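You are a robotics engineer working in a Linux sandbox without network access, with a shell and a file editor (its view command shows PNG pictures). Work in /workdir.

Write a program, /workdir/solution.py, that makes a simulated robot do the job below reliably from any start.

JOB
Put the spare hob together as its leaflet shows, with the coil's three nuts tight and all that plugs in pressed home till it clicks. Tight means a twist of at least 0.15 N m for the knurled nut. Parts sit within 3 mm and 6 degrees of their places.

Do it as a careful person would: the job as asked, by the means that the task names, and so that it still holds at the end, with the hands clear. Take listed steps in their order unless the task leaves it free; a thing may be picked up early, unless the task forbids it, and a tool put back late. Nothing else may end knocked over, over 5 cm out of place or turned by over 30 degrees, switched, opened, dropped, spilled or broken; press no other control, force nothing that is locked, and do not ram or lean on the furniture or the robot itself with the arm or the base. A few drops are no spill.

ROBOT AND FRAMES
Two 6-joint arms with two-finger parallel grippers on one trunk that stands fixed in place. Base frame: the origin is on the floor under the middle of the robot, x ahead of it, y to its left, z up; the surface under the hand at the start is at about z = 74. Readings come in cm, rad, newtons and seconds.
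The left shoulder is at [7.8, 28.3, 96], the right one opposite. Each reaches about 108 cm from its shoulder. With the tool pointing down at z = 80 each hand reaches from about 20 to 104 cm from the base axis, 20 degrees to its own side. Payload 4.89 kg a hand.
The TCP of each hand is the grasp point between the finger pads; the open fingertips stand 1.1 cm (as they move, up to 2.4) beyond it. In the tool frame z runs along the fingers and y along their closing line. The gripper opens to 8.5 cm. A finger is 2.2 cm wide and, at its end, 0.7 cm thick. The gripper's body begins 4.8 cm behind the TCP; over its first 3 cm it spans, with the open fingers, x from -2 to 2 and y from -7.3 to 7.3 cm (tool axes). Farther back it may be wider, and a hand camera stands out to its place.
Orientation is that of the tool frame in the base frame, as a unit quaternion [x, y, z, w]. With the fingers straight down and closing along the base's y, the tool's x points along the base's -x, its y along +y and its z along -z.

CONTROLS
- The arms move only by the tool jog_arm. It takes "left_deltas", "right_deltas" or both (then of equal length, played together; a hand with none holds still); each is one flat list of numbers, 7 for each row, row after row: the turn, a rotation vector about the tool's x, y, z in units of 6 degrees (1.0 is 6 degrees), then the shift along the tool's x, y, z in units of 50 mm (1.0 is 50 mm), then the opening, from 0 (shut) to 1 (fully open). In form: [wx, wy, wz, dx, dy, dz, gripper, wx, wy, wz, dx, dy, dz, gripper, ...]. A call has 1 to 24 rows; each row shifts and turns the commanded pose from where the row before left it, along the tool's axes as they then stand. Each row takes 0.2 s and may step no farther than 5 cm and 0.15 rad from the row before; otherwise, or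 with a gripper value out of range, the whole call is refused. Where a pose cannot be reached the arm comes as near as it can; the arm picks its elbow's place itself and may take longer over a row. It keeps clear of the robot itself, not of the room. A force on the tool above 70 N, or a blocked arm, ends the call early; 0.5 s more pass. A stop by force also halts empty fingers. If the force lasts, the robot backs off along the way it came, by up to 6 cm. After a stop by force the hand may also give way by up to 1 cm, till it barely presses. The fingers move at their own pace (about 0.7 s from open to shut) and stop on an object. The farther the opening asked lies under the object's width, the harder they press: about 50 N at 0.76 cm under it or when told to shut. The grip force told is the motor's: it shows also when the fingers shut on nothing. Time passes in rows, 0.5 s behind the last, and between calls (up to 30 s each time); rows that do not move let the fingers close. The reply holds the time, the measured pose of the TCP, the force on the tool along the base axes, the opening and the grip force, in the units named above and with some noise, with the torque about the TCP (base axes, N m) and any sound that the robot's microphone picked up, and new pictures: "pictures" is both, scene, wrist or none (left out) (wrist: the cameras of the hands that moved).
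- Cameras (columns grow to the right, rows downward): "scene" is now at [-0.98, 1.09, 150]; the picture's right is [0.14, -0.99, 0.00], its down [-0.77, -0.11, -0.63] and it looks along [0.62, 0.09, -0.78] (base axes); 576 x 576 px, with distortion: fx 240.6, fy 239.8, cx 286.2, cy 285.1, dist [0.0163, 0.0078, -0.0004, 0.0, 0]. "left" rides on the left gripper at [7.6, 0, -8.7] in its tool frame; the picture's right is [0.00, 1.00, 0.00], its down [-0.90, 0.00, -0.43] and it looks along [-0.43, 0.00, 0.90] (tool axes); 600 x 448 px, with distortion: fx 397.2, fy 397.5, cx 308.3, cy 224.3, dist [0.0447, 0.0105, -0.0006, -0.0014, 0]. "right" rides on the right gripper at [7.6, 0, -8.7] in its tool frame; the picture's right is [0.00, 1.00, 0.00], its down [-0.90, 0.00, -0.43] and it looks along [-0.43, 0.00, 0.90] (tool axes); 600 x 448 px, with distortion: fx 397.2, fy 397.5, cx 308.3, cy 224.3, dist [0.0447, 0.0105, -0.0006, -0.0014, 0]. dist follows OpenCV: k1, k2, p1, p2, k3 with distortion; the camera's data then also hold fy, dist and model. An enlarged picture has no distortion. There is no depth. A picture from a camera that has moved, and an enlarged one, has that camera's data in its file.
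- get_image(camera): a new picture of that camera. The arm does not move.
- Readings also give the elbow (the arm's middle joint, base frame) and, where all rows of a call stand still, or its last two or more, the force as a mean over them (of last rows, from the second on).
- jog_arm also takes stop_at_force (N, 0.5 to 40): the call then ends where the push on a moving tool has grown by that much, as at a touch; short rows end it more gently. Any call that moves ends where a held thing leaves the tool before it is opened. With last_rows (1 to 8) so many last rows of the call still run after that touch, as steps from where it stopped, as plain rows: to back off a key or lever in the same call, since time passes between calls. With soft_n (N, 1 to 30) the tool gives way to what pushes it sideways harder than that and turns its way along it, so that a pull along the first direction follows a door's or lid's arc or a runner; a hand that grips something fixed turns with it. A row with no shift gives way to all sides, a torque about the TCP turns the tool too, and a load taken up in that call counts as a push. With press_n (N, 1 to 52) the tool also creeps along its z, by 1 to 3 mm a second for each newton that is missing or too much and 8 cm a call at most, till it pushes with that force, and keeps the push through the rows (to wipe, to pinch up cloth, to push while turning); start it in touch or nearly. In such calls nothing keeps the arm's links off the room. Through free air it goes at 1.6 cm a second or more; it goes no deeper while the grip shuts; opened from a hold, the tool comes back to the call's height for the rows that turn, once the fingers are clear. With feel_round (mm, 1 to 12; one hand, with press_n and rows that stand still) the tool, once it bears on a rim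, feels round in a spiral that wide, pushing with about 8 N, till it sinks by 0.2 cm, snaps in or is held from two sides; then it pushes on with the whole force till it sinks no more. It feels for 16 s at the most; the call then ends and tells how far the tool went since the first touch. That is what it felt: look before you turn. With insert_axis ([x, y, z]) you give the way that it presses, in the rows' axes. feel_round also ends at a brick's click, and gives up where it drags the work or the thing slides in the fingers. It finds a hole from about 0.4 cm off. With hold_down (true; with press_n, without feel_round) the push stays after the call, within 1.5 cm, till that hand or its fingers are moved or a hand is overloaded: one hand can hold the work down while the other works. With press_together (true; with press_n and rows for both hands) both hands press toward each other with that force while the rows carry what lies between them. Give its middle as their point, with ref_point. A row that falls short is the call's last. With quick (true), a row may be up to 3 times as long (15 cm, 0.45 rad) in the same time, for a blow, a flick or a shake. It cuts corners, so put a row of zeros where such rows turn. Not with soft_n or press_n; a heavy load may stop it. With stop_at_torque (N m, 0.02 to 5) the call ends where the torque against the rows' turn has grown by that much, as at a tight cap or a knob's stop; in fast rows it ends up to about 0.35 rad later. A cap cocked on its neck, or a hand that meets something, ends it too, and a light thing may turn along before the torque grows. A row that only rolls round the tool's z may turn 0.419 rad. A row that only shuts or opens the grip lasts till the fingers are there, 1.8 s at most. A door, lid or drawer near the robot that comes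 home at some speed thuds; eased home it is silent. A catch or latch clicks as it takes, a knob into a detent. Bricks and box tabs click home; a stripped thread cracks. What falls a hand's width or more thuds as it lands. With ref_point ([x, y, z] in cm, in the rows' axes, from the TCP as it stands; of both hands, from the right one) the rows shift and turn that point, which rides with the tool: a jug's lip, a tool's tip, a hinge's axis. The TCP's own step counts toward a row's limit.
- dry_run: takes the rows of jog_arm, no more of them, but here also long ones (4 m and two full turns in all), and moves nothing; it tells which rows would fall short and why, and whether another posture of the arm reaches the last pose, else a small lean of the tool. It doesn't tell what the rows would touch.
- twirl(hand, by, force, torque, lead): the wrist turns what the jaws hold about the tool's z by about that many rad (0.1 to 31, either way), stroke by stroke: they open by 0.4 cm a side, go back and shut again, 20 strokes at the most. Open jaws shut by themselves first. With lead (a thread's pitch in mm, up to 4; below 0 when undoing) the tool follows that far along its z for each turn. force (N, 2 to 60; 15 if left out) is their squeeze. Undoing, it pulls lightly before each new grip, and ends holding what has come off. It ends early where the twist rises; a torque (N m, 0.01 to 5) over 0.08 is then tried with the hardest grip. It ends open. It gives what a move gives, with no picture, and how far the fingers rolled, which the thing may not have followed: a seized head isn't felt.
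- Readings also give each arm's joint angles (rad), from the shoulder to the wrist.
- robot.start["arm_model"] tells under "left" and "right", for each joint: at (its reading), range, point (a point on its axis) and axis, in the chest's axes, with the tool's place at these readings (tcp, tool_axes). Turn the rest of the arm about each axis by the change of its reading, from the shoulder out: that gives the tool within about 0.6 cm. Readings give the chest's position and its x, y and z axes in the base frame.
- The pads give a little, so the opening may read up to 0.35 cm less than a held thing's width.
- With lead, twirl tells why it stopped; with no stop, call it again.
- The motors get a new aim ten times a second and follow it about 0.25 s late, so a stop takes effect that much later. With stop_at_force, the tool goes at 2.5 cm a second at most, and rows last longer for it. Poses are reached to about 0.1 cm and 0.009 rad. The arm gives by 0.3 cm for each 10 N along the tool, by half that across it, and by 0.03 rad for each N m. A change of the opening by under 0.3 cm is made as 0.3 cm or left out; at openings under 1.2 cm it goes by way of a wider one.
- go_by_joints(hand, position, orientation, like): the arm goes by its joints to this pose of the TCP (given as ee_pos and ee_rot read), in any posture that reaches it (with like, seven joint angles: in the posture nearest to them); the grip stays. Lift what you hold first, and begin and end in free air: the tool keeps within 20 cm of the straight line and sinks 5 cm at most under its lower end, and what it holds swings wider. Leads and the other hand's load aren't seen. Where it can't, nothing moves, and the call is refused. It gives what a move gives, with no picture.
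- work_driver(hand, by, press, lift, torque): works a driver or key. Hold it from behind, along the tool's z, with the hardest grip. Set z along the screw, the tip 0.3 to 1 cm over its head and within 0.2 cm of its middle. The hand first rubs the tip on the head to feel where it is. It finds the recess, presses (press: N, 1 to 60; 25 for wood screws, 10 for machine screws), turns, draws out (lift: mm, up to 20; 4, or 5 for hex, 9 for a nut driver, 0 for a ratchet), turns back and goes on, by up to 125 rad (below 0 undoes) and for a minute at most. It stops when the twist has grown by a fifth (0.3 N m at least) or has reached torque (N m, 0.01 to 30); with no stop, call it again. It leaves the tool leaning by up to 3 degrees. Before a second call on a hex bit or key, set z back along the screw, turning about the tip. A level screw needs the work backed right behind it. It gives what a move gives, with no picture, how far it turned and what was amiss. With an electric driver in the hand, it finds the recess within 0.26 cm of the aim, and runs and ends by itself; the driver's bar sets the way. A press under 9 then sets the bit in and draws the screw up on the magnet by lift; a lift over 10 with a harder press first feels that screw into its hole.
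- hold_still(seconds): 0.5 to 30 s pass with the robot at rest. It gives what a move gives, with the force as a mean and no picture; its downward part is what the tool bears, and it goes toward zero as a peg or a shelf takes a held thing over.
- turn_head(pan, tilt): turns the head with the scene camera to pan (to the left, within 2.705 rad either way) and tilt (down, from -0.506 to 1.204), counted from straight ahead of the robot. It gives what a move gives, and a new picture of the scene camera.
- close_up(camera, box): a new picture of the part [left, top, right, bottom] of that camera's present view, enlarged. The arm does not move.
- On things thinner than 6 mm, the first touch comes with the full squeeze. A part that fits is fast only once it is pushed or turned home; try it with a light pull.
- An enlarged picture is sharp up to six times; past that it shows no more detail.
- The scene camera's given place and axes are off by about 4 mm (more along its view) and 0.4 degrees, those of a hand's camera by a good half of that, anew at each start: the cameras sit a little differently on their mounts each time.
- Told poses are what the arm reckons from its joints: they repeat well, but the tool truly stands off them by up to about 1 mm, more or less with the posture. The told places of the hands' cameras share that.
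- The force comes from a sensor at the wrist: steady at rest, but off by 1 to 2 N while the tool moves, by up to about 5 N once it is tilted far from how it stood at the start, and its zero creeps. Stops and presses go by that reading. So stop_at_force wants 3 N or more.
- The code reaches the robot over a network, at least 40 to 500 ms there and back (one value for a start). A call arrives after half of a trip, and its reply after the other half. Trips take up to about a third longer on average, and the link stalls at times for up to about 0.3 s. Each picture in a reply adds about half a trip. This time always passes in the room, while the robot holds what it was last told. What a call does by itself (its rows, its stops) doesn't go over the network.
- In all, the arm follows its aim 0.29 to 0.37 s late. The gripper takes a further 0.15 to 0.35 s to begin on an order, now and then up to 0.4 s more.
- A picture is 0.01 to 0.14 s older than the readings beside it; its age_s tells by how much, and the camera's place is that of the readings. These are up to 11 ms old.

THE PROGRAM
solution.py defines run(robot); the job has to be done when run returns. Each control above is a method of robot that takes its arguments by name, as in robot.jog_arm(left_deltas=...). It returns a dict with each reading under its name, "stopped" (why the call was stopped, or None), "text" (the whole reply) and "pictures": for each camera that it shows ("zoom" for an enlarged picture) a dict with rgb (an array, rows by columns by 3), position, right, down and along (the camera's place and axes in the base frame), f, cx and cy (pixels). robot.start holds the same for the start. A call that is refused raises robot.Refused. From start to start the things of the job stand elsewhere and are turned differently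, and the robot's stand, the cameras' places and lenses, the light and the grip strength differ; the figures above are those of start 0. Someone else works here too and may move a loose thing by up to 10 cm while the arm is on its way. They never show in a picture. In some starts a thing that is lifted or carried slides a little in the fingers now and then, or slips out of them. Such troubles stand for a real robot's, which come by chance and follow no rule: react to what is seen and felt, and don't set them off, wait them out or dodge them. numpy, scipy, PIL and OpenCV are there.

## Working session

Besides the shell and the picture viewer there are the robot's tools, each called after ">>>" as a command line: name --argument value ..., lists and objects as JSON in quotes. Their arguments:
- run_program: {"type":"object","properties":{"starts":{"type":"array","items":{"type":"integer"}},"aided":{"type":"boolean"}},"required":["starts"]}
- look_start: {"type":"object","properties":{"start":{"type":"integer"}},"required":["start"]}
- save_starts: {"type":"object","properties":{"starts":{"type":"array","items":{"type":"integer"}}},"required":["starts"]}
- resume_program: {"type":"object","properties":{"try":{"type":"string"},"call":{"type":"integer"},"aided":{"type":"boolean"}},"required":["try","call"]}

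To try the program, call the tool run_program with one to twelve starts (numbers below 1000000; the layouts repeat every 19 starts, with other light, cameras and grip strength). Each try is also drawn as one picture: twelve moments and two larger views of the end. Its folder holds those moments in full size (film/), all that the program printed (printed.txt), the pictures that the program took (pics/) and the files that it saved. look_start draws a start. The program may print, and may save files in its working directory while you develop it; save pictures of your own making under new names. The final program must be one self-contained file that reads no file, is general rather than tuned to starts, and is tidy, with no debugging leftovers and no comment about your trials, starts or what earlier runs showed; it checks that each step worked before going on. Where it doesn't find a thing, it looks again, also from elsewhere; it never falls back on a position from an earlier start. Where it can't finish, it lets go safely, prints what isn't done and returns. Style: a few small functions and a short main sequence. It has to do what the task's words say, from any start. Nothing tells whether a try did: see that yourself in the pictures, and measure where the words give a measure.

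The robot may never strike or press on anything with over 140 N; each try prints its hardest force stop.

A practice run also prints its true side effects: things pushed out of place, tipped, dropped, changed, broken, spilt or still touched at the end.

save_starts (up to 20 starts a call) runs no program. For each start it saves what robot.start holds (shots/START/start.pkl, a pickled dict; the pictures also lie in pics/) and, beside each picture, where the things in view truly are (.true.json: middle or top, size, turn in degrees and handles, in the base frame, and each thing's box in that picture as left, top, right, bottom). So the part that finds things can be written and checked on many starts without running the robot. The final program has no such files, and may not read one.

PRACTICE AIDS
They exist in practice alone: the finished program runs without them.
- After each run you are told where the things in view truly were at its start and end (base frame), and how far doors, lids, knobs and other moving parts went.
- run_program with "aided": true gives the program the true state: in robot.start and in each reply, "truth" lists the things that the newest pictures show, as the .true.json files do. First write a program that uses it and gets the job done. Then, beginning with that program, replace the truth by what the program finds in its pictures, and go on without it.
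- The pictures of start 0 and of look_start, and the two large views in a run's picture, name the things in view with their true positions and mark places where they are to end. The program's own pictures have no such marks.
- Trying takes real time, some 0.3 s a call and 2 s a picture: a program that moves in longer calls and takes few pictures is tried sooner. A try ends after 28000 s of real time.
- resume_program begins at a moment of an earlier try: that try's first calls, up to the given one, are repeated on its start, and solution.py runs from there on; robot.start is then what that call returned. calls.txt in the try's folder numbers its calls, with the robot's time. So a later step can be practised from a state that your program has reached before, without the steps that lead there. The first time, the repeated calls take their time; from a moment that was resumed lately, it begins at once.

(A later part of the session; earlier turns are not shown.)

```bash
cd /workdir && cat src/30_hand.py src/35_kinds.py
```

```text
# ---------------------------------------------------------------- the arms

WIDE = 8.5
DOWN = turn(Y * 180)
CAMERA = shift(7.6, 0, -8.7) @ turn(Y * -25.6) @ turn(Z * 90)


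def fingertip(gap):
    """How far the fingertips stand beyond the TCP."""
    return np.sqrt(5.75 ** 2 - (gap / 2 - 0.567) ** 2) - 3.3


def fingers(gap):
    """Pads, their backing and the knuckles, in the tool's axes."""
    tip = fingertip(gap)
    return [box(0, side * (gap / 2 + out), tip - far, tip - near, length, width) for side in (-1, 1)
            for out, far, near, length, width in ((0.35, 3.8, 0, 2.2, 0.7), (1.0, 4, 0.6, 1.4, 0.7),
                                                  (1.5, 7, 4, 2.8, 3.0))]


@functools.lru_cache(None)
def hand_points(width, play, margin):
    """Points round a hand whose fingers move between a width and so much play a side, with a margin."""
    tip, out, wide = fingertip(width), play + margin, 2 * margin + 0.8
    pads = [box(0, side * (width + out + thick) / 2, tip - far, tip - near, length + 2 * margin, out + thick)
            for side in (-1, 1) for thick, far, near, length in ((0.7, 3.8, 0, 2.2), (1.35, 4.3, 0.6, 1.4))]
    spans = np.linspace(width + 2 * out + 6, max(13.2, width + 6) + wide, 5)
    levels = np.linspace(tip - 4.2, -7, 5)
    body = [*(box(0, 0, level - 1.3, level, 2.7 + wide, span) for level, span in zip(levels, spans)),
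            box(0, 0, -9, -4.5, 4 + wide, 8), rod(0, 0, -20, -8, 7.5 + wide),
            box(8.2, 0, -11.9, -7.8, 3.4 + wide, 2.8 + wide), box(-4.2, 0, -12.5, -7.7, 2.4 + wide, 4 + wide)]
    return np.vstack([skin(pads, 0.45), skin(body, 1.3)])


def finger_edges(gap):
    tip, edges = fingertip(gap), []
    for side in (-1, 1):
        for x, ends in ((1.092, [(0.652, 0.46), (0.652, 3.5)]), (1.092, [(0.146, 1.1), (0.146, 3.5)]),
                        (1.092, [(0.1, 0.36), (0.55, 0.36)]), (1.092, [(0.2, 3.768), (0.55, 3.768)]),
                        (-1.092, [(-0.009, 0.8), (-0.009, 3.4)])):
            edges.append(segment(*(np.array([x, side * (gap / 2 + out), tip - back]) for out, back in ends), 0.07))
    return Shape(marks=edges)


def posture(sign, pose):
    """The three wrist joints' places and the last joint's roll for a tool pose; None where it is out of reach."""
    shoulder = np.array([6, 42 * sign, 96])
    last = pose[:3, 3] - 24.18 * pose[:3, 2]
    out = last - shoulder
    if norm(out[:2]) < 25:
        return None
    heading = np.arctan2(out[1], out[0]) + sign * np.arcsin(13.4 / norm(out[:2]))
    across = np.array([-np.sin(heading), np.cos(heading), 0])
    link = np.array([-pose[2, 2] * across[1], pose[2, 2] * across[0], pose[0, 2] * across[1] - pose[1, 2] * across[0]])
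    link /= norm(link)
    middle = last - 10.03 * link
    first = middle + 12.7 * sign * across
    if not 22 < norm(first - shoulder) < 81.2:
        return None
    return np.array([first, middle, last]), np.degrees(np.arctan2(link @ pose[:3, 1], -link @ pose[:3, 0]))


def eyeing(point, distance, yaw, slant):
    """The tool pose whose camera looks at a point, heading along yaw and slanting so far from straight down."""
    return flat(*point, yaw) @ turn(Y * (180 - slant)) @ turn(Z * 90) @ shift(z=-distance) @ inv(CAMERA)


class Hand:
    """One arm with its gripper and its camera."""

    def __init__(self, robot, side, sign):
        self.robot, self.side, self.sign = robot, side, sign
        self.reply, self.opening = robot.start, WIDE
        self.lens = robot.start["pictures"][side]
        self.mount = np.eye(4)
        self.clicked = False

    def reading(self, name):
        return self.reply[f"{self.side}_{name}"]

    @property
    def gap(self):
        return self.reading("finger_gap")

    @property
    def pose(self):
        pose = shift(*self.reading("ee_pos"))
        pose[:3, :3] = Rotation.from_quat(self.reading("ee_rot")).as_matrix()
        return pose

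    def order(self, control, **arguments):
        self.reply = getattr(self.robot, control)(**arguments)
        self.clicked |= bool(re.search("heard:.*(snap|click)", self.reply["text"]))
        if "left the tool" in str(self.reply["stopped"]):
            raise Slip(f"something slipped out of the {self.side} hand")
        return self.reply["stopped"]

    def jog(self, poses, **options):
        """Run through these poses, one to a row. Returns why it stopped early, if it did."""
        steps = [inv(before) @ after for before, after in zip([self.pose] + poses, poses)]
        rows = np.array([[*turn_of(step) / 6, *step[:3, 3] / 5, self.opening / WIDE] for step in steps])
        for first in range(0, len(rows), 24):
            deltas = {f"{self.side}_deltas": rows[first:first + 24].ravel().tolist()}
            if self.order("jog_arm", pictures="none", **deltas, **options):
                return self.reply["stopped"]
        return None

    def way(self, start, end, stride):
        """Poses on a straight line, rolling the way round that the last joint allows."""
        postures = [posture(self.sign, pose) for pose in (start, end)]
        roll, end_roll = [found[1] for found in postures] if all(postures) else (0, 0)
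        swing = turn_of(turn(Z * roll) @ inv(start) @ end @ turn(Z * -end_roll))
        offset = end[:3, 3] - start[:3, 3]
        count = int(max(norm(offset) / stride, (norm(swing) + abs(end_roll - roll)) / min(8, 3 * stride))) + 1
        return [shift(*share * offset) @ start @ turn(Z * -roll) @ turn(share * swing)
                @ turn(Z * (roll + share * (end_roll - roll))) for share in np.arange(1, count + 1) / count]

    def move(self, *targets, stride=4.0, **options):
        poses = []
        for start, end in zip((self.pose,) + targets, targets):
            poses += poses[-1:] + self.way(start, end, stride)
        return self.jog(poses, **options)

    def settle(self, target):
        """Come as near to a pose as the arm can be aimed."""
        for _ in range(3):
            if abs(target[:3, 3] - self.pose[:3, 3]).max() < 0.06 and norm(turn_of(inv(self.pose) @ target)) < 0.35:
                return
            self.move(target, stride=1.0)

    def grip(self, opening):
        self.opening = float(np.clip(opening, 0, WIDE))
        self.jog([self.pose] * 2)

    def look(self, points=None):
        """A picture of the hand's camera, enlarged to these points."""
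        size = np.array(self.lens["rgb"].shape[1::-1])
        low, high = np.zeros(2), size
        if points is not None:
            local = apply(inv(self.pose @ CAMERA), points)
            pixels = [self.lens["cx"], self.lens["cy"]] + self.lens["f"] * local[:, :2] / np.maximum(local[:, 2:], 1)
            low = np.clip(pixels.min(0) - 15, 0, size - 100)
            high = np.clip(pixels.max(0) + 15, low + 100, size)
        picture = self.robot.close_up(camera=self.side, box=[int(edge) for edge in (*low, *high)])["pictures"]["zoom"]
        return View(picture, self.mount, [(self.pose, fingers(self.gap))])

    def calibrate(self):
        """Find how the camera really sits on the hand, from where it sees the fingers."""
        steps = []
        for opening in (4, 6, WIDE):
            self.grip(opening)
            edges = finger_edges(self.gap)
            view = self.look(apply(self.pose, edges.edges[:, :3])).within(self.pose)
            view.screens = []
            seen, _ = search([view], edges, [shift(z=z) for z in np.arange(-0.8, 0.81, 0.1)], 0.8, 0.04)[0]
            seen, score = fit([view], edges, seen, np.array([0.3, 0.3, 0.3, 0.6, 0.6, 0.6]), (0.08, 0.06, 0.05, 0.04))
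            if score > 0.75:
                error = inv(view.pose) @ inv(seen) @ view.pose
                steps.append([*error[:3, 3], *turn_of(error)])
        if steps:
            self.mount = self.mount @ nudged(np.eye(4), np.mean(steps, 0))
        return bool(steps)


# ---------------------------------------------------------------- the hob's parts

def plug(length, width, height, spacing):
    """A block with two pin holes in its underside."""
    return Shape([box(0, 0, 0, height, length, width)], [circle(side * spacing / 2, 0, 0, 0.35) for side in (-1, 1)])


def lug(x, y):
    """The edges of one of the coil's arms, which has its hole at x, y."""
    hole, out = np.array([x, y, 0.43]), np.array([x, y, 0]) / np.hypot(x, y)
    across = np.cross(Z, out)
    sides = [segment(hole + side * across + (6.3 - np.hypot(x, y)) * out, hole + side * across + 0.4 * out, 0.2)
             for side in (-1, 1)]
    return np.vstack([circle(*hole, 0.7, 0.06), *sides])


UPRIGHT = np.eye(4)


class Kind:
    """A sort of part. Its axes stand in the middle of its underside, with x along its length.

    tint: its brightness, red over green and green over blue, as logarithms against the table's.
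    colours: those of the patches that give it away in a picture, and size: how wide such a patch is.
    period: the turn about z after which it looks the same (0 for a round part).
    lean: by how much it tips, about x, to lie on its side. lies: whether it is laid out like that.
    """

    def __init__(self, name, shape, tint, colours=(), size=(0, 0), period=0, lean=90, lies=False):
        self.name, self.shape, self.tint, self.colours, self.size = name, shape, tint, colours, size
        self.period, self.lean, self.lies = period, lean, lies

    def resting(self, angle=0):
        """Its pose on the level 0, tipped by this angle."""
        return shift(z=-self.bottom(turn(X * angle))) @ turn(X * angle)

    def bottom(self, pose):
        return apply(pose, np.vstack(self.shape.hulls))[:, 2].min()

    def matches(self, tint, leeway=1.0):
        return (abs(tint - self.tint) < leeway * np.array([0.9, 0.42, 0.65])).all()


POSTS = [(8.3, 0), (-3.8, 7.5), (-3.8, -7.5)]
FRAMES = [(-10.19, 0, 2.15, 10.34), (-0.6, -6, 1.845, 3.243), (2.9, -6, 1.845, 3.243), (0, 0, 1.447, 2.842),
          (0, 6, 3.36, 3.36), (4, 0, 1.838, 2.217), (7.19, -5.6, 2.943, 6.134), (5.8, 6.2, 5.155, 5.155),
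          (-4.59, 0, 1.73, 4.54)]
PINS = [*((x, y + side * apart / 2, 0.7, 0.24) for side in (-1, 1)
          for x, y, apart in ((0, 0, 1.4), (4, 0, 1.0), (-0.6, -6, 1.8), (2.9, -6, 1.8), (-10.19, 0, 8))),
        (0, 6, 1.7, 0.9), (3.8, 8.2, 1.4, 0.4), (7.8, 4.2, 1.4, 0.4), (7.19, -3.2, 1.0, 0.4), (7.19, -8, 1.0, 0.4)]
BOARD = 1.1

BASE = Kind("base", Shape(
    [rod(x, y, BOARD, BOARD + 4.25, 0.6) for x, y in POSTS],
    [rectangle(-1.6, 0, 0.5, 23.8, 20, 0.5), rectangle(-1.6, 0, BOARD + 0.76, 22.5, 18.8, 0.5)],
    [rectangle(x, y, BOARD, length, width) for x, y, length, width in FRAMES],
    [box(-1.6, 0, 0, 0.9, 23.8, 20), box(-1.6, 0, 0, BOARD, 22.5, 18.8),
     *(rod(x, y, BOARD, BOARD + height, diameter) for x, y, height, diameter in PINS),
     *(box(-4.59, side * 1.475, BOARD, BOARD + 1.56, 1.33, 1.14) for side in (-1, 1)),
     *(box(-1.6 + side * 11.11, 0, 0, BOARD + 0.76, 0.28, 18.8) for side in (-1, 1)),
     *(box(-1.6, side * 9.26, 0, BOARD + 0.76, 22.5, 0.28) for side in (-1, 1))], 0.3), (-1.0, -0.7, 0.5), period=360)
CHOKE = Kind("choke", Shape(
    [rod(0, 0, 0.3, 1.15, 3.0)], [circle(0, 0, 1.4, 2.55), circle(0, 0, 1.4, 1.5)], plain=[rod(0, 0, 0, 1.39, 2.5)]),
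    (-1.1, 0.7, 0.9), ["warm"], (2.3, 4.5))
SINK = Kind("heat sink", Shape(
    [box(0, 0, 0, 0.5, 6, 2.8), *(box(0, y, 0.5, 2.4, 3.5, 0.17) for y in np.linspace(-1.315, 1.315, 6))],
    [circle(side * 2.4, 0, 0.5, 0.5) for side in (-1, 1)], pitch=0.2), (-0.2, 0, 0), ["pale", "dark"], (4, 9), 180)
FAN = Kind("fan", Shape(
    [box(0, 0, 0, 1.5, 5, 5)], [circle(0, 0, 1.5, 4.4), circle(0, 0, 1.5, 1.8),
                                *(circle(x, y, 1.5, 0.5) for x in (-2, 2) for y in (-2, 2))]),
    (-1.3, 0.05, 0), ["dark"], (4.5, 9), 90)
FILTER = Kind("filter", plug(2.6, 1.2, 1.7, 1.4), (-0.5, 0.2, 1.7), ["warm"], (2, 4.5), 180, lies=True)
RELAY = Kind("relay", plug(2.0, 1.6, 1.8, 1.0), (-0.6, -0.5, -0.7), ["blue"], (1.5, 4.5), 180)
CAPACITOR = Kind("capacitor", plug(3.0, 1.6, 2.2, 1.8), (-1.4, 0.1, 0), ["dark"], (2.5, 5.5), 180, lies=True)
CONTROL = Kind("control board", Shape(
    [box(0, 0, 0, 1.2, 10, 1.8), box(0, 0, 1.2, 1.4, 12.4, 3.15), box(-3, 0, 1.4, 4.8, 3.55, 1.95),
     box(4, 0, 1.4, 2.77, 1.6, 1.6), rod(4, 0, 2.77, 6.8, 0.55)], pitch=0.2),
    (-0.7, -0.1, 0.2), ["dark", "pale"], (3, 16), 360, 100, True)
FUSE = Kind("fuse", Shape([lying_rod(0, 0.32, 3.2, 0.64)], [ends_of(lying_rod(0, 0.32, 2.14, 0.64), 0.08)], pitch=0.08),
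            (-0.2, 0, 0), ["pale"], (2.5, 5), 180)
CRADLE = Kind("fuse in its cradle", Shape(
    [box(0, 0, -0.88, -0.68, 4.4, 1.8), lying_rod(0, 0.32, 3.2, 0.64),
     *(box(x, y, -0.68, 0.32, 0.6, 0.53) for x in (-1.2, 1.2) for y in (-0.635, 0.635))],
    plain=[box(x, 0, -0.68, 0, 0.6, 1.78) for x in (-1.2, 1.2)]), (-0.1, 0, 0), ["pale"], (2.5, 7), 180)
SPACER = Kind("spacer", Shape([rod(0, 0, 0, 2.8, 1.6)], [circle(0, 0, z, 0.73) for z in (0, 2.8)]),
              (0, 0, 0), ["pale"], (1.2, 5))
COIL = Kind("coil", Shape(
    [rod(0, 0, 1.15, 1.65, 0.55)],
    [circle(0, 0, 1.15, 2.2, 0.15), circle(0, 0, 1.11, 5.95, 0.3), circle(0, 0, 1.11, 12.17, 0.4),
     *(lug(x - 0.8, y) for x, y in POSTS)],
    plain=[rod(0, 0, 0, 1.1, 12.15), *(rod(x - 0.8, y, 0, 0.42, 2.0) for x, y in POSTS)]),
    (-1.3, 0.8, 0.9), period=360)
NUT = Kind("nut", Shape(
    [rod(0, 0, 0.45, 1.33, 2.14)], [circle(0, 0, 1.4, 0.64, 0.06)], plain=[rod(0, 0, 0, 1.39, 1.3)]),
    (-0.9, 0.45, 1.3), ["warm"], (1.5, 3.5))
RED_CAP = Kind("red cap", Shape([rod(0, 0, 0, 1.12, 1.68)]), (-0.8, 1.2, 0.25), ["warm"], (1.2, 3))
COVER = Kind("cover", Shape(
    [box(10.9, 0, 5.9, 7.4, 2, 20)],
    [rectangle(0, 0, 5.9, 23.8, 20, 0.5), segment(np.array([-6.18, -10, 5.9]), np.array([-6.18, 10, 5.9]), 0.5),
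     circle(-8.6, -4, 5.9, 1.1, 0.2), rectangle(-8.6, 3, 5.9, 1.8, 3.2, 0.3),
     *(circle(1.9, 0, 5.9, diameter, 0.5) for diameter in (13.6, 14.4, 5.5, 6.0)),
     *(rectangle(10.9, y, 7.4, 1.2, 0.4, 0.6) for y in range(-8, 9))],
    plain=[box(0, 0, 0, 5.9, 23.8, 20)], pitch=0.5), (-1.3, 0.2, 0.1), period=360)
KNOB = Kind("knob", Shape([rod(0, 0, 0, 1.8, 3.14)]), (-1.3, 0.1, 0), ["dark"], (2.5, 5.5))

SMALL = [CHOKE, SINK, FAN, FILTER, RELAY, CAPACITOR, CONTROL, CRADLE, FUSE, SPACER, NUT, RED_CAP, KNOB]
LARGE = [BASE, COVER, COIL]
# Parts that only the holes in their undersides tell up from down: how far apart these are, and how wide.
HOLES = {FILTER: (1.4, 0.35), RELAY: (1.0, 0.35), CAPACITOR: (1.8, 0.35), RED_CAP: (0, 0.55), KNOB: (0, 0.55)}


# A hold: the pose of the fingertips in a part's axes, the width between them and the most that it is good for.
DRAG, CARRY, SEAT = range(3)
ROUND, ACROSS, ALONG = range(0, 360, 30), (0, 180), (90, 270)
TIPPED = (-90, -60, -50, -45, -40, 40, 45, 50, 60, 90)


def holds(point, width, yaws, pitches=(0,), use=SEAT):
    return [(flat(*point, yaw) @ DOWN @ turn(Y * pitch), width, use) for yaw in yaws for pitch in pitches]


def slanted(point, width, yaws, pitches=(15, 30), use=CARRY, past=0.5):
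    """Holds with the pads' lowest corners just past a point."""
    return [(flat(*point, yaw) @ DOWN @ shift(past * side) @ turn(Y * -pitch * side) @ shift(-1.1 * side), width, use)
            for yaw in yaws for pitch in pitches for side in (-1, 1)]


def any_side(point, *widths, past=0.4):
    """Holds that close along x, y or z, where that has a width, with the fingers coming from any side."""
    return [(shift(*point) @ closing @ turn(Y * pitch) @ turn(Z * roll) @ shift(z=past), width, CARRY)
            for closing, width in zip((turn(Z * 90), UPRIGHT, turn(X * 90)), widths) if width
            for pitch in range(0, 360, 15) for roll in ACROSS]


def round_holds(level, low, width, height):
    return (holds((0, 0, level), width, ROUND) + slanted((0, 0, low), width, ROUND, (15, 30, 45))
            + any_side((0, 0, height / 2), width, 0, height))


def plug_holds(length, width, height):
    return (holds((0, 0, height - 1.2), width, ACROSS) + holds((0, 0, height - 1.2), length, ALONG)
            + any_side((0, 0, height / 2), length, width, height))


def ridge_holds():
    """Holds on the cover's ridge. Off its middle, or leaning over the glass, they only serve to drag it."""
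    found = holds((10.9, 0, 6.05), 2.0, ALONG) + slanted((10.9, 0, 5.98), 2.0, ALONG, (10, 20, 30), SEAT, 1.0)
    for y, lean, yaw in itertools.product((0, -7, 7), (0, 9, 18), ALONG):
        sine = np.sin(np.radians(lean))
        found.append((shift(10.95, y, 5.95 + 2 * sine) @ turn(Y * -lean) @ turn(Z * yaw) @ DOWN, 2 + 0.8 * sine, DRAG))
    return found


HOLDS = {
    BASE: [hold for y in (0, -4, 4) for hold in holds((-12.71, y, BOARD + 0.2), 0.28, ALONG, use=DRAG)],
    CHOKE: round_holds(0.3, 0.2, 3.0, 1.4),
    SINK: holds((0, 0, 1.0), 2.8, ACROSS) + any_side((0, 0, 1.1), 0, 2.8, 2.4),
    FAN: [hold for z in (0.45, 0.85) for hold in holds((0, 0, z), 5.0, ACROSS + ALONG)] + any_side((0, 0, 0.75), 5, 5),
    FILTER: plug_holds(2.6, 1.2, 1.7),
    RELAY: plug_holds(2.0, 1.6, 1.8),
    CAPACITOR: plug_holds(3.0, 1.6, 2.2),
    CONTROL: holds((-3, 0, 2.8), 1.95, ACROSS) + holds((-3, 0, 3.0), 3.55, ALONG, (-100, -80, *TIPPED, 80, 100), CARRY)
    + holds((-3, 0, 4.8), 3.55, ALONG, (-140, -130, -120, 120, 130, 140), CARRY)
    + holds((-3, 0, 3.0), 1.95, ACROSS, (-45, -30, -15, 15, 30, 45), CARRY),
    FUSE: [hold for hold in slanted((0, 0, -0.08), 0.64, ACROSS, (30,), SEAT, 0.3) if hold[0][2, 0] > 0]
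    + slanted((0, 0, 0.05), 0.64, ACROSS, (0, 15, 30, 45)),
    SPACER: round_holds(1.3, 1.0, 1.6, 2.8),
    COIL: holds((0, 0, 0.6), 2.2, ROUND) + slanted((0, 0, 0.53), 2.2, ROUND, (8, 15, 25, 35), past=0.3),
    NUT: round_holds(0.85, 0.3, 2.14, 1.4),
    RED_CAP: round_holds(0.3, 0.2, 1.68, 1.12),
    COVER: ridge_holds(),
    KNOB: round_holds(0.4, 0.2, 3.14, 1.8),
}
HOLDS[CRADLE] = HOLDS[FUSE]
HOOKS = [flat(12.3 + 0.8 * np.tan(np.radians(pitch)), 0, 6.5) @ turn(Y * (180 - pitch)) @ shift(-1.1) @ turn(Z * roll)
         for pitch in (30, 40) for roll in ACROSS]

# The parts that plug in, and where a fingertip may press on each.
CLICKING = {FILTER: (0, 0, 1.7), RELAY: (0, 0, 1.8), CAPACITOR: (0, 0, 2.2), CONTROL: (1, 0, 1.4), FUSE: (0, 0, 0.64),
            RED_CAP: (0, 0, 1.12), KNOB: (0, 0, 1.8)}

# The leaflet: each part's x, y, height and turn on the circuit board, in the order of the steps.
STEPS = [(CHOKE, 0, 6, 0, 0), (SINK, 7.19, -5.6, 0, 90), (FAN, 5.8, 6.2, 0, 0),
         (FILTER, 0, 0, 0, 90), (RELAY, 4, 0, 0, 90), (CAPACITOR, -0.6, -6, 0, 90), (CAPACITOR, 2.9, -6, 0, 90),
         (CONTROL, -10.19, 0, 0, -90), (FUSE, -4.59, 0, 1.09, 90),
         *((SPACER, x, y, 0, 0) for x, y in POSTS), (COIL, 0.8, 0, 2.8, 0), *((NUT, x, y, 3.22, 0) for x, y in POSTS),
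         (RED_CAP, 0.8, 0, 3.95, 0), (COVER, -1.6, 0, -0.2, 0), (KNOB, -10.19, -4, 5.8, 0)]
```

```bash
cd /workdir && cat src/40_room.py src/50_plan.py
```

```text
# ---------------------------------------------------------------- the table and what lies on it

CELL = 0.2
SURE = 0.75
CORNER = np.array([0.0, -80.0])
CELLS = np.moveaxis(np.mgrid[:650, :900], 0, -1) * CELL + CORNER


def disc(radius):
    return cv2.getStructuringElement(cv2.MORPH_ELLIPSE, (2 * round(radius) + 1,) * 2)


def cells_of(points):
    i, j = np.round((points[..., :2] - CORNER) / CELL).astype(int).T
    return np.clip(i, 0, len(CELLS) - 1), np.clip(j, 0, len(CELLS[0]) - 1)


def distances(mask):
    """For each cell of a mask, how far (cm) it is from the nearest cell outside it."""
    return CELL * cv2.distanceTransform(np.uint8(mask), cv2.DIST_L2, 5)


def paint(image, points, value):
    """Fill the outline round some points, given as column and row."""
    cv2.fillConvexPoly(image, cv2.convexHull(np.round(points * 8).astype(np.int32)), value, shift=3)


def colour_masks(view):
    """Where a picture shows the bare table, the tints against it, and where things of each colour are."""
    slope = np.sqrt(sum(part ** 2 for part in np.gradient(view.tones(1.4), axis=(0, 1))).sum(2))
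    smooth = cv2.morphologyEx(np.uint8(slope < 0.04), cv2.MORPH_OPEN, np.ones((5, 5)))

    def brightest(mask):
        labels = cv2.connectedComponents(np.uint8(mask), connectivity=4)[1]
        return labels == 1 + np.bincount(labels.ravel(), (view.rgb.min(2) ** 2).ravel(), 2)[1:].argmax()

    logs = np.log((cv2.GaussianBlur(view.rgb, (0, 0), 1.2) + 2) / (np.median(view.rgb[brightest(smooth)], 0) + 2))
    light, warmth = logs.mean(2), logs[..., 0] - logs[..., 2]
    hue = norm(logs - light[..., None], axis=2)
    plain = (smooth > 0) & (hue < 0.11) & (light > -0.6)
    return brightest(plain), np.dstack([light, -np.diff(logs)]), {
        "blue": warmth < -0.5, "warm": warmth > 0.5, "dark": (light < -0.5) & (hue < 0.25), "pale": ~plain}


def patches(view, mask, tints, level):
    """The middle, the width (cm) and the tint of each patch of a mask."""
    mask = cv2.morphologyEx(np.uint8(mask), cv2.MORPH_OPEN, np.ones((3, 3)))
    for outline in cv2.findContours(mask, cv2.RETR_LIST, cv2.CHAIN_APPROX_SIMPLE)[0]:
        pixel, radius = cv2.minEnclosingCircle(outline)
        if cv2.contourArea(outline, True) < -20:
            middle = view.ground(pixel, level + 0.9)
            inside = cv2.drawContours(np.zeros_like(mask), [outline], 0, 1, cv2.FILLED) & mask
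            yield middle, 2 * radius / view.scale(middle), np.median(tints[inside > 0], 0)


def silhouette(view, hulls, margin):
    """Where a picture shows some solids, with a margin (cm) round them."""
    mask = np.zeros(view.rgb.shape[:2], np.uint8)
    for hull in hulls:
        paint(mask, np.clip(view.project(hull), -3000, 3000), 1)
    return cv2.dilate(mask, disc(min(margin * view.scale(hulls[0][0]), 30))) > 0


def locate(view, kind, rests, point, radius):
    """The pose in which a part of this kind, lying near a point in one of these ways, best fits a picture."""
    shape, best = kind.shape, (shift(*point), 0.0)
    step = max(0.1, shape.radius / 30, radius / 40)
    for rest in rests:
        upright = rest[2, 2] > 0.99
        yaws = np.arange(0, (kind.period if upright else 360) or 1, min(15, 100 * step / shape.radius))
        centred = shift(*-apply(rest, shape.middle)[:2]) @ rest
        pose, score = search([view], shape, [flat(*point[:2], 0, yaw) @ centred for yaw in yaws], radius, step)[0]
        if shape.radius > 8 and score > 0.25:
            middle = apply(pose, shape.middle)
            yaws = yaw_of(pose) + np.add.outer([0, 90, 120, 180, 240, 270], np.arange(-3, 3.1)).ravel()
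            pose, score = search([view], shape, [flat(*middle[:2], 0, yaw) @ centred for yaw in yaws], 2.0, 0.15)[0]
        if score > 0.4:
            best = max(best, fit([view], shape, pose), key=score_of)
    return best


def wrong_way_up(view, kind, pose):
    """Whether the end of a part that a picture shows has holes where it should have none, or the reverse."""
    (spacing, hole), height = HOLES[kind], 2 * kind.shape.middle[2]
    eye = apply(inv(pose), view.eye)
    tones, end = view.tones(max(0.8, 0.025 * view.scale(pose[:3, 3]))).mean(2), height * (eye[2] > height / 2)
    rings = [[np.median(sample(tones, view.project(apply(pose, circle(side * spacing / 2, 0, end, size)[None, :, :3]))))
              for size in (1.85 * hole, hole / 2)] for side in (-1, 1)]
    darker = np.mean([outer - inner for outer, inner in rings])
    log("holes", kind.name, end, darker, eye)
    return abs(eye[2] - end) > 0.15 * norm(eye) and (darker > 0.12) == (end > 0)


def attitudes(kind, carried):
    """How a dropped part may be turned: a large one much as it was carried, a small one in any way."""
    if kind in LARGE:
        return [turn(vector) @ turn(Z * yaw_of(carried)) for vector in itertools.product(range(-18, 19, 6), repeat=3)]
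    most = {NUT: 180, SINK: 180, CONTROL: 120, FUSE: 30}.get(kind, 90)
    return [turn(Z * yaw) @ turn(X * tilt) @ turn(Z * roll) for tilt in range(0, most + 1, 15)
            for yaw in np.linspace(0, 360, max(1, round(24 * np.sin(np.radians(tilt)))), endpoint=False)
            for roll in range(0, kind.period or 1, 15)]


def levelled(kind, pose):
    """The same pose of a round part, turned about its axis so that the line across it is level."""
    if kind is FUSE:
        return pose @ shift(*kind.shape.middle) @ turn(X * -np.degrees(np.arctan2(*pose[2, 1:3]))) @ shift(*-kind.shape.middle)
    return pose if kind.period else pose @ turn(Z * -np.degrees(np.arctan2(*pose[2, :2])))


class Thing:
    def __init__(self, kind, pose, score=1.0):
        self.kind, self.pose, self.score = kind, pose, score
        self.seat = None

    @property
    def middle(self):
        return apply(self.pose, self.kind.shape.middle)

    @property
    def credit(self):
        return self.score + 0.05 * np.log(self.kind.shape.radius)

    def hulls(self):
        """Points round each of its solids."""
        return [apply(self.pose, hull) for hull in self.kind.shape.hulls]

    def covers(self, point):
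        """Whether its outline, seen from above, takes in a point."""
        outline = cv2.convexHull(np.float32(np.vstack(self.hulls())[:, :2]))
        return cv2.pointPolygonTest(outline, tuple(point[:2]), False) > 0

    def sits_in(self, pose):
        """Whether it lies in a pose, as far as that can be told for such a part."""
        tipped = norm(np.cross(self.pose[:3, 2], pose[:3, 2])) > 0.08 or self.pose[2, 2] < 0
        turned = self.kind.period and abs(wrapped(yaw_of(self.pose) - yaw_of(pose), self.kind.period)) > 4
        return norm(self.middle - apply(pose, self.kind.shape.middle)) < 0.3 and not tipped and not turned

    def weigh(self, view, tints):
        """Lower its score for what is hidden of it in a picture, and to nothing if the colour there is wrong."""
        share = view.shows(apply(self.pose, self.kind.shape.edges[:, :3])).mean()
        shown = tints[silhouette(view, self.hulls(), 0) & ~np.isnan(tints[..., 0])]
        self.score *= min(1, 0.55 + 0.6 * share) if len(shown) and self.kind.matches(np.median(shown, 0)) else 0
        return self


class Room:
    """The table as far as it has been seen, the wall to its left and the things found on it."""

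    def __init__(self):
        self.level, self.wall, self.front = 74.0, 55.0, 30.0
        self.bare = np.zeros(CELLS.shape[:2], bool)
        self.known = self.bare.copy()
        self.things, self.shunned = [], []
        self.counts = {kind: 1 for kind in SMALL + LARGE} | {CAPACITOR: 2, SPACER: 3, NUT: 3, FUSE: 0}

    def on_table(self, view, mask):
        """A mask of a picture, laid out on the table's cells."""
        points = np.dstack([CELLS, np.full(self.bare.shape, self.level)])
        pixels = view.project(points)
        inside = ((pixels >= 0) & (pixels <= view.size - 1)).all(2) & (norm(points - view.eye, axis=2) < 70)
        return inside & (sample(np.float32(mask), pixels) > 0.5)

    def note(self, view, bare):
        """Add the bare table that a picture shows."""
        self.bare |= self.on_table(view, bare)
        rows, columns = self.bare.sum(1), np.flatnonzero(self.bare.sum(0) > 25)
        if len(columns):
            self.front = CELLS[np.argmax(rows[6:] - rows[:-6]) + 3, 0, 0]
            runs = np.split(columns, np.flatnonzero(np.diff(columns) > 1) + 1)
            self.wall = CELLS[0, runs[np.argmax([run[0] < 600 and run[-1] for run in runs])][-1], 1] + 0.3

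    def near_table(self, point):
        i, j = cells_of(point)
        return self.front + 1 < point[0] and point[1] < self.wall and self.bare[i - 20:i + 20, j - 20:j + 20].any()

    def inspect(self, hand):
        """Take a picture from where the hand is, and add the things in it that are not known yet."""
        view = hand.look()
        bare, tints, colours = colour_masks(view)
        hidden = silhouette(view, [apply(hand.pose, hull) for hull in Shape(fingers(hand.gap)).hulls], 0.15)
        tints[hidden] = np.nan
        self.note(view, bare)
        self.things = [thing for thing in self.things if thing.seat is not None or not view.shows(thing.middle[None])[0]
                       or bare[silhouette(view, thing.hulls(), 0)].mean() < 0.7]
        for kind in filter(self.lacks, LARGE):
            point = view.ground(view.size * [0.5, 0.4], self.level + kind.shape.middle[2])
            self.add(Thing(kind, *locate(view, kind, [shift(z=self.level)], point, 20)).weigh(view, tints))
        for colour, mask in colours.items():
            for middle, width, tint in patches(view, mask & ~hidden, tints, self.level):
                kinds = [kind for kind in filter(self.lacks, SMALL) if colour in kind.colours
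                         and kind.size[0] < width < kind.size[1] and kind.matches(tint, 1.3)]
                if kinds and self.near_table(middle) and not self.explains(view, middle):
                    self.add(max((thing.weigh(view, tints) for thing in self.guesses(hand, kinds, middle)),
                                 key=lambda thing: thing.credit))
        for thing in filter(lambda thing: thing.score > 0.68, self.things):
            self.known |= self.on_table(view, silhouette(view, thing.hulls(), 1.0))

    def lacks(self, kind):
        return sum(thing.kind is kind and thing.score > SURE for thing in self.things) < self.counts[kind]

    def explains(self, view, point):
        column, row = np.clip(view.project(point), 0, view.size - 1).astype(int)
        return any(thing.score > SURE and norm(thing.middle[:2] - point[:2]) < thing.kind.shape.radius + 8
                   and silhouette(view, thing.hulls(), 0.4)[row, column] for thing in self.things)

    def guesses(self, hand, kinds, middle):
        """Enlarge a patch and fit each of these kinds to it."""
        for large in {kind is CONTROL for kind in kinds}:
            group = [kind for kind in kinds if (kind is CONTROL) == large]
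            reach = max(kind.shape.radius for kind in group) + 1 + 2 * large
            view = hand.look(middle + reach * np.vstack([np.eye(3), -np.eye(3)]) * [1, 1, 0.3])
            for kind in group:
                tips = [0] + [kind.lean, -kind.lean][:kind.period // 180 * kind.lies]
                rests = [shift(z=self.level) @ kind.resting(angle) for angle in tips]
                yield Thing(kind, *locate(view, kind, rests, middle, 4.5 if large else 1.3))

    def add(self, thing):
        """Take a thing in, unless one that fits better is in its place."""
        if thing.score > 0.6:
            rivals = [other for other in self.things if other.covers(thing.middle) or thing.covers(other.middle)
                      or other.kind is thing.kind in LARGE]
            if all(thing.credit > other.credit for other in rivals):
                self.things = [other for other in self.things if other not in rivals] + [thing]

    def screens(self, point, without=()):
        """The solids that may hide something near a point."""
        return [(thing.pose, thing.kind.shape.solids) for thing in self.things if thing not in without
                and thing.kind not in (BASE, CRADLE) and norm(thing.middle - point) < 18]

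    def leads(self, views, kind, carried):
        """Rough poses of a dropped part, on the table or on other things, that these pictures support best."""
        shape, heights, found = kind.shape, self.heights(), []
        step, reach = np.clip(shape.radius / 10, 0.15, 0.3), 3.5
        turns = [attitude @ shift(*-shape.middle) for attitude in attitudes(kind, carried)]
        for tile in itertools.product((0, -2 * reach, 2 * reach), repeat=2):
            point = apply(carried, shape.middle)[:2] + tile
            top = min(heights[norm(CELLS - point, axis=2) < reach + shape.radius].max(), self.level + 6)
            for z in np.arange(self.level + 1.5, top + shape.middle[2] + 1.5, 2.8):
                found += search(views, shape, [shift(*point, z) @ pose for pose in turns], reach, step,
                                np.arange(-1.225, 1.3, 0.35))[:40]
        leads, under, beside = [], cv2.erode(heights, disc(4)), cv2.dilate(heights, disc(shape.radius / CELL))
        for pose, _ in sorted(found, key=score_of, reverse=True):
            middle = apply(pose, shape.middle)
            borne = under[cells_of(middle)] < middle[2] and kind.bottom(pose) < beside[cells_of(middle)] + 0.6
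            if borne and sum(norm(apply(other, shape.middle) - middle) < 1.5 for other in leads) < 6:
                leads.append(pose)
        return leads[:36]

    def spot(self, views, kind, carried):
        """The best fit of a dropped part in some pictures of the place where it fell."""
        leads, things = self.leads(views, kind, carried), []
        tints = [colour_masks(view)[1] for view in views]
        for view in views:
            view.screens += self.screens(carried[:3, 3])
        for lead in leads:
            pose, score = fit(views, kind.shape, lead, np.array([1, 1, 1, 15, 15, 15]))
            weighed = sorted(Thing(kind, pose, score).weigh(*seen).score for seen in zip(views, tints))
            thing = Thing(kind, levelled(kind, pose), weighed[len(views) // 2])
            if all(norm(other.middle - thing.middle) > 0.6 for other in self.things if other.kind not in LARGE):
                things.append(thing)
        log("spotted", [(round(float(t.score), 2), *t.middle.round(1).tolist(), round(t.pose[2, 2], 1).item()) for t in sorted(things, key=lambda thing: -thing.score)[:8:2]])
        return max(things, key=lambda thing: thing.score, default=Thing(kind, carried, 0))

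    def heights(self, without=()):
        """How high things stand on each cell. Whatever is not known is taken to be the higher the wider it is."""
        free = cv2.morphologyEx(np.uint8(self.bare | self.known), cv2.MORPH_CLOSE, disc(4))
        free = cv2.morphologyEx(free, cv2.MORPH_OPEN, disc(7)) | (CELLS[..., 0] < self.front + 2)
        clutter = (1 - free) * np.minimum(1.5 + 2 * distances(1 - free), 30) + 200 * (CELLS[..., 1] > self.wall)
        tops = np.zeros_like(clutter, np.float32)
        hulls = [hull for thing in self.things if thing not in without for hull in thing.hulls()]
        for hull in sorted(hulls, key=lambda points: points[:, 2].max()):
            paint(tops, (hull[:, 1::-1] - CORNER[::-1]) / CELL, hull[:, 2].max() - self.level)
        return self.level + np.maximum(tops, clutter)


# ---------------------------------------------------------------- planning

BALL = np.array([way for way in itertools.product((-1, 0, 1), repeat=3) if any(way)], float)
BALL /= norm(BALL, axis=1)[:, None]
PARKS = {1: flat(34, 38, 108) @ DOWN, -1: flat(34, -45, 108) @ DOWN}
LEEWAYS = [(0.6, 0.5), (0.35, 0.15), (0.25, 0)]


def above(heights, points):
    return (points[:, 2] > heights[cells_of(points)]).all()


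def clear(heights, hand, tool, points, spare=1.2):
    """Whether the arm reaches a tool pose with its wrist and these points (in the tool's axes) in free air."""
    arm = posture(hand.sign, tool)
    if not arm:
        return False
    apart = norm((np.vstack([arm[0], tool[:3, 3]]) - PARKS[-hand.sign][:3, 3])[:, :2], axis=1).min()
    wrist = (arm[0][:, None] + (6.3 + spare) * BALL).reshape(-1, 3)
    return abs(arm[1]) < 169 and apart > 20 + 4 * spare and above(heights, wrist) and above(heights, apply(tool, points))


def hover(tool):
    """From where a hand looks at a thing before it takes it."""
    return shift(z=2) @ tool @ shift(z=-3)


def dragged_through(start, end):
    """Poses of a thing that slides over the table."""
    step = np.r_[end[:3, 3] - start[:3, 3], turn_of(end @ inv(start))]
    count = int(max(norm(step[:3]) / 0.6, norm(step[3:]) / 2.5)) + 1
    return [nudged(start, step * share) for share in np.arange(1, count + 1) / count]


Move = collections.namedtuple("Move", "hand thing grip width play target use")


class Planner:
    """Finds how to bring one thing to a goal: in one move, or by way of free spots on the table."""

    def __init__(self, room, hands, thing, without=()):
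        self.room, self.hands, self.thing = room, hands, thing
        self.heights = room.heights([thing, *without])
        self.taken = (self.heights > room.level + 0.1) | (CELLS[..., 0] < room.front + 4)
        self.space = distances(~self.taken)
        self.tried = {}

    def fits(self, hand, tool, width, leeway):
        key = (hand.sign, tool.tobytes(), width, leeway)
        if key not in self.tried:
            arm = posture(hand.sign, shift(z=5) @ tool)
            self.tried[key] = bool(arm and abs(arm[1]) < 160 and not any(alike(tool, other) for other in self.room.shunned)
                                   and clear(self.heights, hand, tool, hand_points(width, *leeway)))
        return self.tried[key]

    def grips(self, start, end, least):
        """Tool poses in the thing's axes, with the fingertips off the table in both poses; the plainest first."""
        kind, found = self.thing.kind, []
        floors = ((start, kind.bottom(start)), (end, self.room.level))
        for tips, width, use in HOLDS[kind]:
            if use >= least and max(pose[2] @ tips[:, 2] for pose in (start, end)) < -0.47:
                for pose, floor in floors:
                    lowest = apply(pose @ tips, [[1.1, 0, 0], [-1.1, 0, 0]])[:, 2].min()
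                    tips = inv(pose) @ shift(z=max(0, floor + 0.17 - lowest)) @ pose @ tips
                tilt = max(tilt_of(pose @ tips) for pose in (start, end))
                cost = round(tilt) + (40, 5, 0)[use] + abs(yaw_of(start @ tips)) / 100
                found.append((cost, tips @ shift(z=-fingertip(width)), width, use))
        return [entry[1:] for entry in sorted(found, key=lambda entry: entry[0])]

    def moves(self, start, targets, seating):
        """Single moves from a pose to any of some targets, which all rest in the same way."""
        grips = self.grips(start, targets[0], SEAT if seating else DRAG)
        for leeway, hand, (grip, width, use) in itertools.product(LEEWAYS, self.hands, grips):
            if not all(self.fits(hand, tool, width, leeway) for tool in (start @ grip, hover(start @ grip))):
                continue
            for target in sorted(targets, key=lambda pose: abs(yaw_of(pose @ grip))) if seating else targets:
                if self.fits(hand, target @ grip, width, leeway) and (use > DRAG or all(
                        self.has_room(pose, 0) and self.fits(hand, pose @ grip, width, leeway)
                        for pose in dragged_through(start, target))):
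                    yield Move(hand, self.thing, grip, width, leeway[0], target, SEAT if seating else min(use, CARRY))

    def hooked(self):
        """A short pull on the cover, with the open fingers behind its ridge."""
        start = self.thing.pose
        for hand, tips, side in itertools.product(self.hands, HOOKS, (0, -0.8, 0.8)):
            grip, target = tips @ shift(z=-fingertip(WIDE)), start @ shift(-2.4, side)
            if self.has_room(target, 0) and self.fits(hand, start @ grip, WIDE, (0, 0.15)):
                return Move(hand, self.thing, grip, WIDE, 0, target, DRAG)
        return None

    def has_room(self, pose, margin):
        return (self.space[cells_of(apply(pose, self.thing.kind.shape.skin))] > margin).all()

    def spots(self, rest, avoid=None):
        """Poses on free parts of the table: near where it is for the cover, before the robot for a smaller thing."""
        shape, large = self.thing.kind.shape, self.thing.kind is COVER
        points, space = CELLS[::10, ::10].reshape(-1, 2), self.space[::10, ::10].ravel()
        near = self.thing.middle[:2] if large else [max(self.room.front + 14, 50), 8]
        cost = norm(points - near, axis=1) - (0.5 if large else 3) * np.minimum(space, shape.radius + 9)
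        centred, chosen, poses = shift(*-apply(rest, shape.middle)[:2], self.room.level) @ rest, [], []
        for index in np.argsort(cost):
            point = points[index]
            if space[index] > 0.7 * shape.radius and (large or all(norm(point - other) > 10 for other in chosen)):
                turned = [flat(*point, 0, yaw) @ centred for yaw in range(0, 360, 15 if large else 45)]
                turned = [pose for pose in turned if self.has_room(pose, 1.0) and (avoid is None or norm(
                    (apply(pose, shape.skin) - avoid.middle)[:, :2], axis=1).min() > avoid.kind.shape.radius + 7)]
                poses += sorted(turned, key=lambda pose: norm(turn_of(pose @ inv(self.thing.pose))))
                chosen += [point] * bool(turned)
                if len(chosen) == (20 if large else 3):
                    break
        return poses

    def route(self, goals, seating):
        """The first of the fewest moves that bring the thing to one of the goals, or None."""
        kind, start = self.thing.kind, self.thing.pose
        tips = [] if kind in (BASE, CRADLE) else [0] if start[2, 2] > 0.7 else [0, kind.lean, -kind.lean]
        stages, known = [self.spots(kind.resting(angle)) for angle in tips], {}

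        def first_move(pose, depth):
            if (id(pose), depth) not in known:
                moves = self.moves(pose, goals, seating) if depth == 0 else (
                    move for spots in stages[:depth ** 2] if spots for move in self.moves(pose, spots, False)
                    if first_move(move.target, depth - 1))
                known[id(pose), depth] = next(moves, None)
            return known[id(pose), depth]

        return next(filter(None, (first_move(start, depth) for depth in range(3) if goals)), None)


def plan(room, hands, thing, goals, seating, waiting=()):
    """The next move toward a goal. It may be one that takes a neighbour out of the way."""
    outline = cKDTree(apply(thing.pose, thing.kind.shape.skin)[:, :2])
    loose = sorted((other for other in room.things if other.seat is None and other not in (thing, *waiting)
                    and other.kind not in (BASE, CRADLE)),
                   key=lambda other: outline.query(apply(other.pose, other.kind.shape.skin)[:, :2])[0].min())
    for count in range(min(len(loose), 4) + 1):
        planner = Planner(room, hands, thing, loose[:count])
        move = planner.route(goals, seating) or thing.kind is COVER and planner.hooked()
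        if move and count:
            spots = Planner(room, hands, loose[count - 1]).spots(UPRIGHT, thing)
            return plan(room, hands, loose[count - 1], spots, False, (thing, *waiting))
        if move:
            return move
    raise Trouble(f"the hands cannot get the {thing.kind.name} to its place")


def seats(base, step):
    """The poses in which a step's part may go onto the base."""
    kind, x, y, height, yaw = step
    return [base @ flat(x, y, BOARD + height, yaw + more) for more in range(0, 360, kind.period or 30)]


def beyond_reach(base):
    """How much nearer the base has to come for the left hand to hold the cover over it."""
    x, y, _ = apply(base, [9.3, 0, 0])
    return x - 6 - np.sqrt(89.3 ** 2 - (y - 42) ** 2)
```

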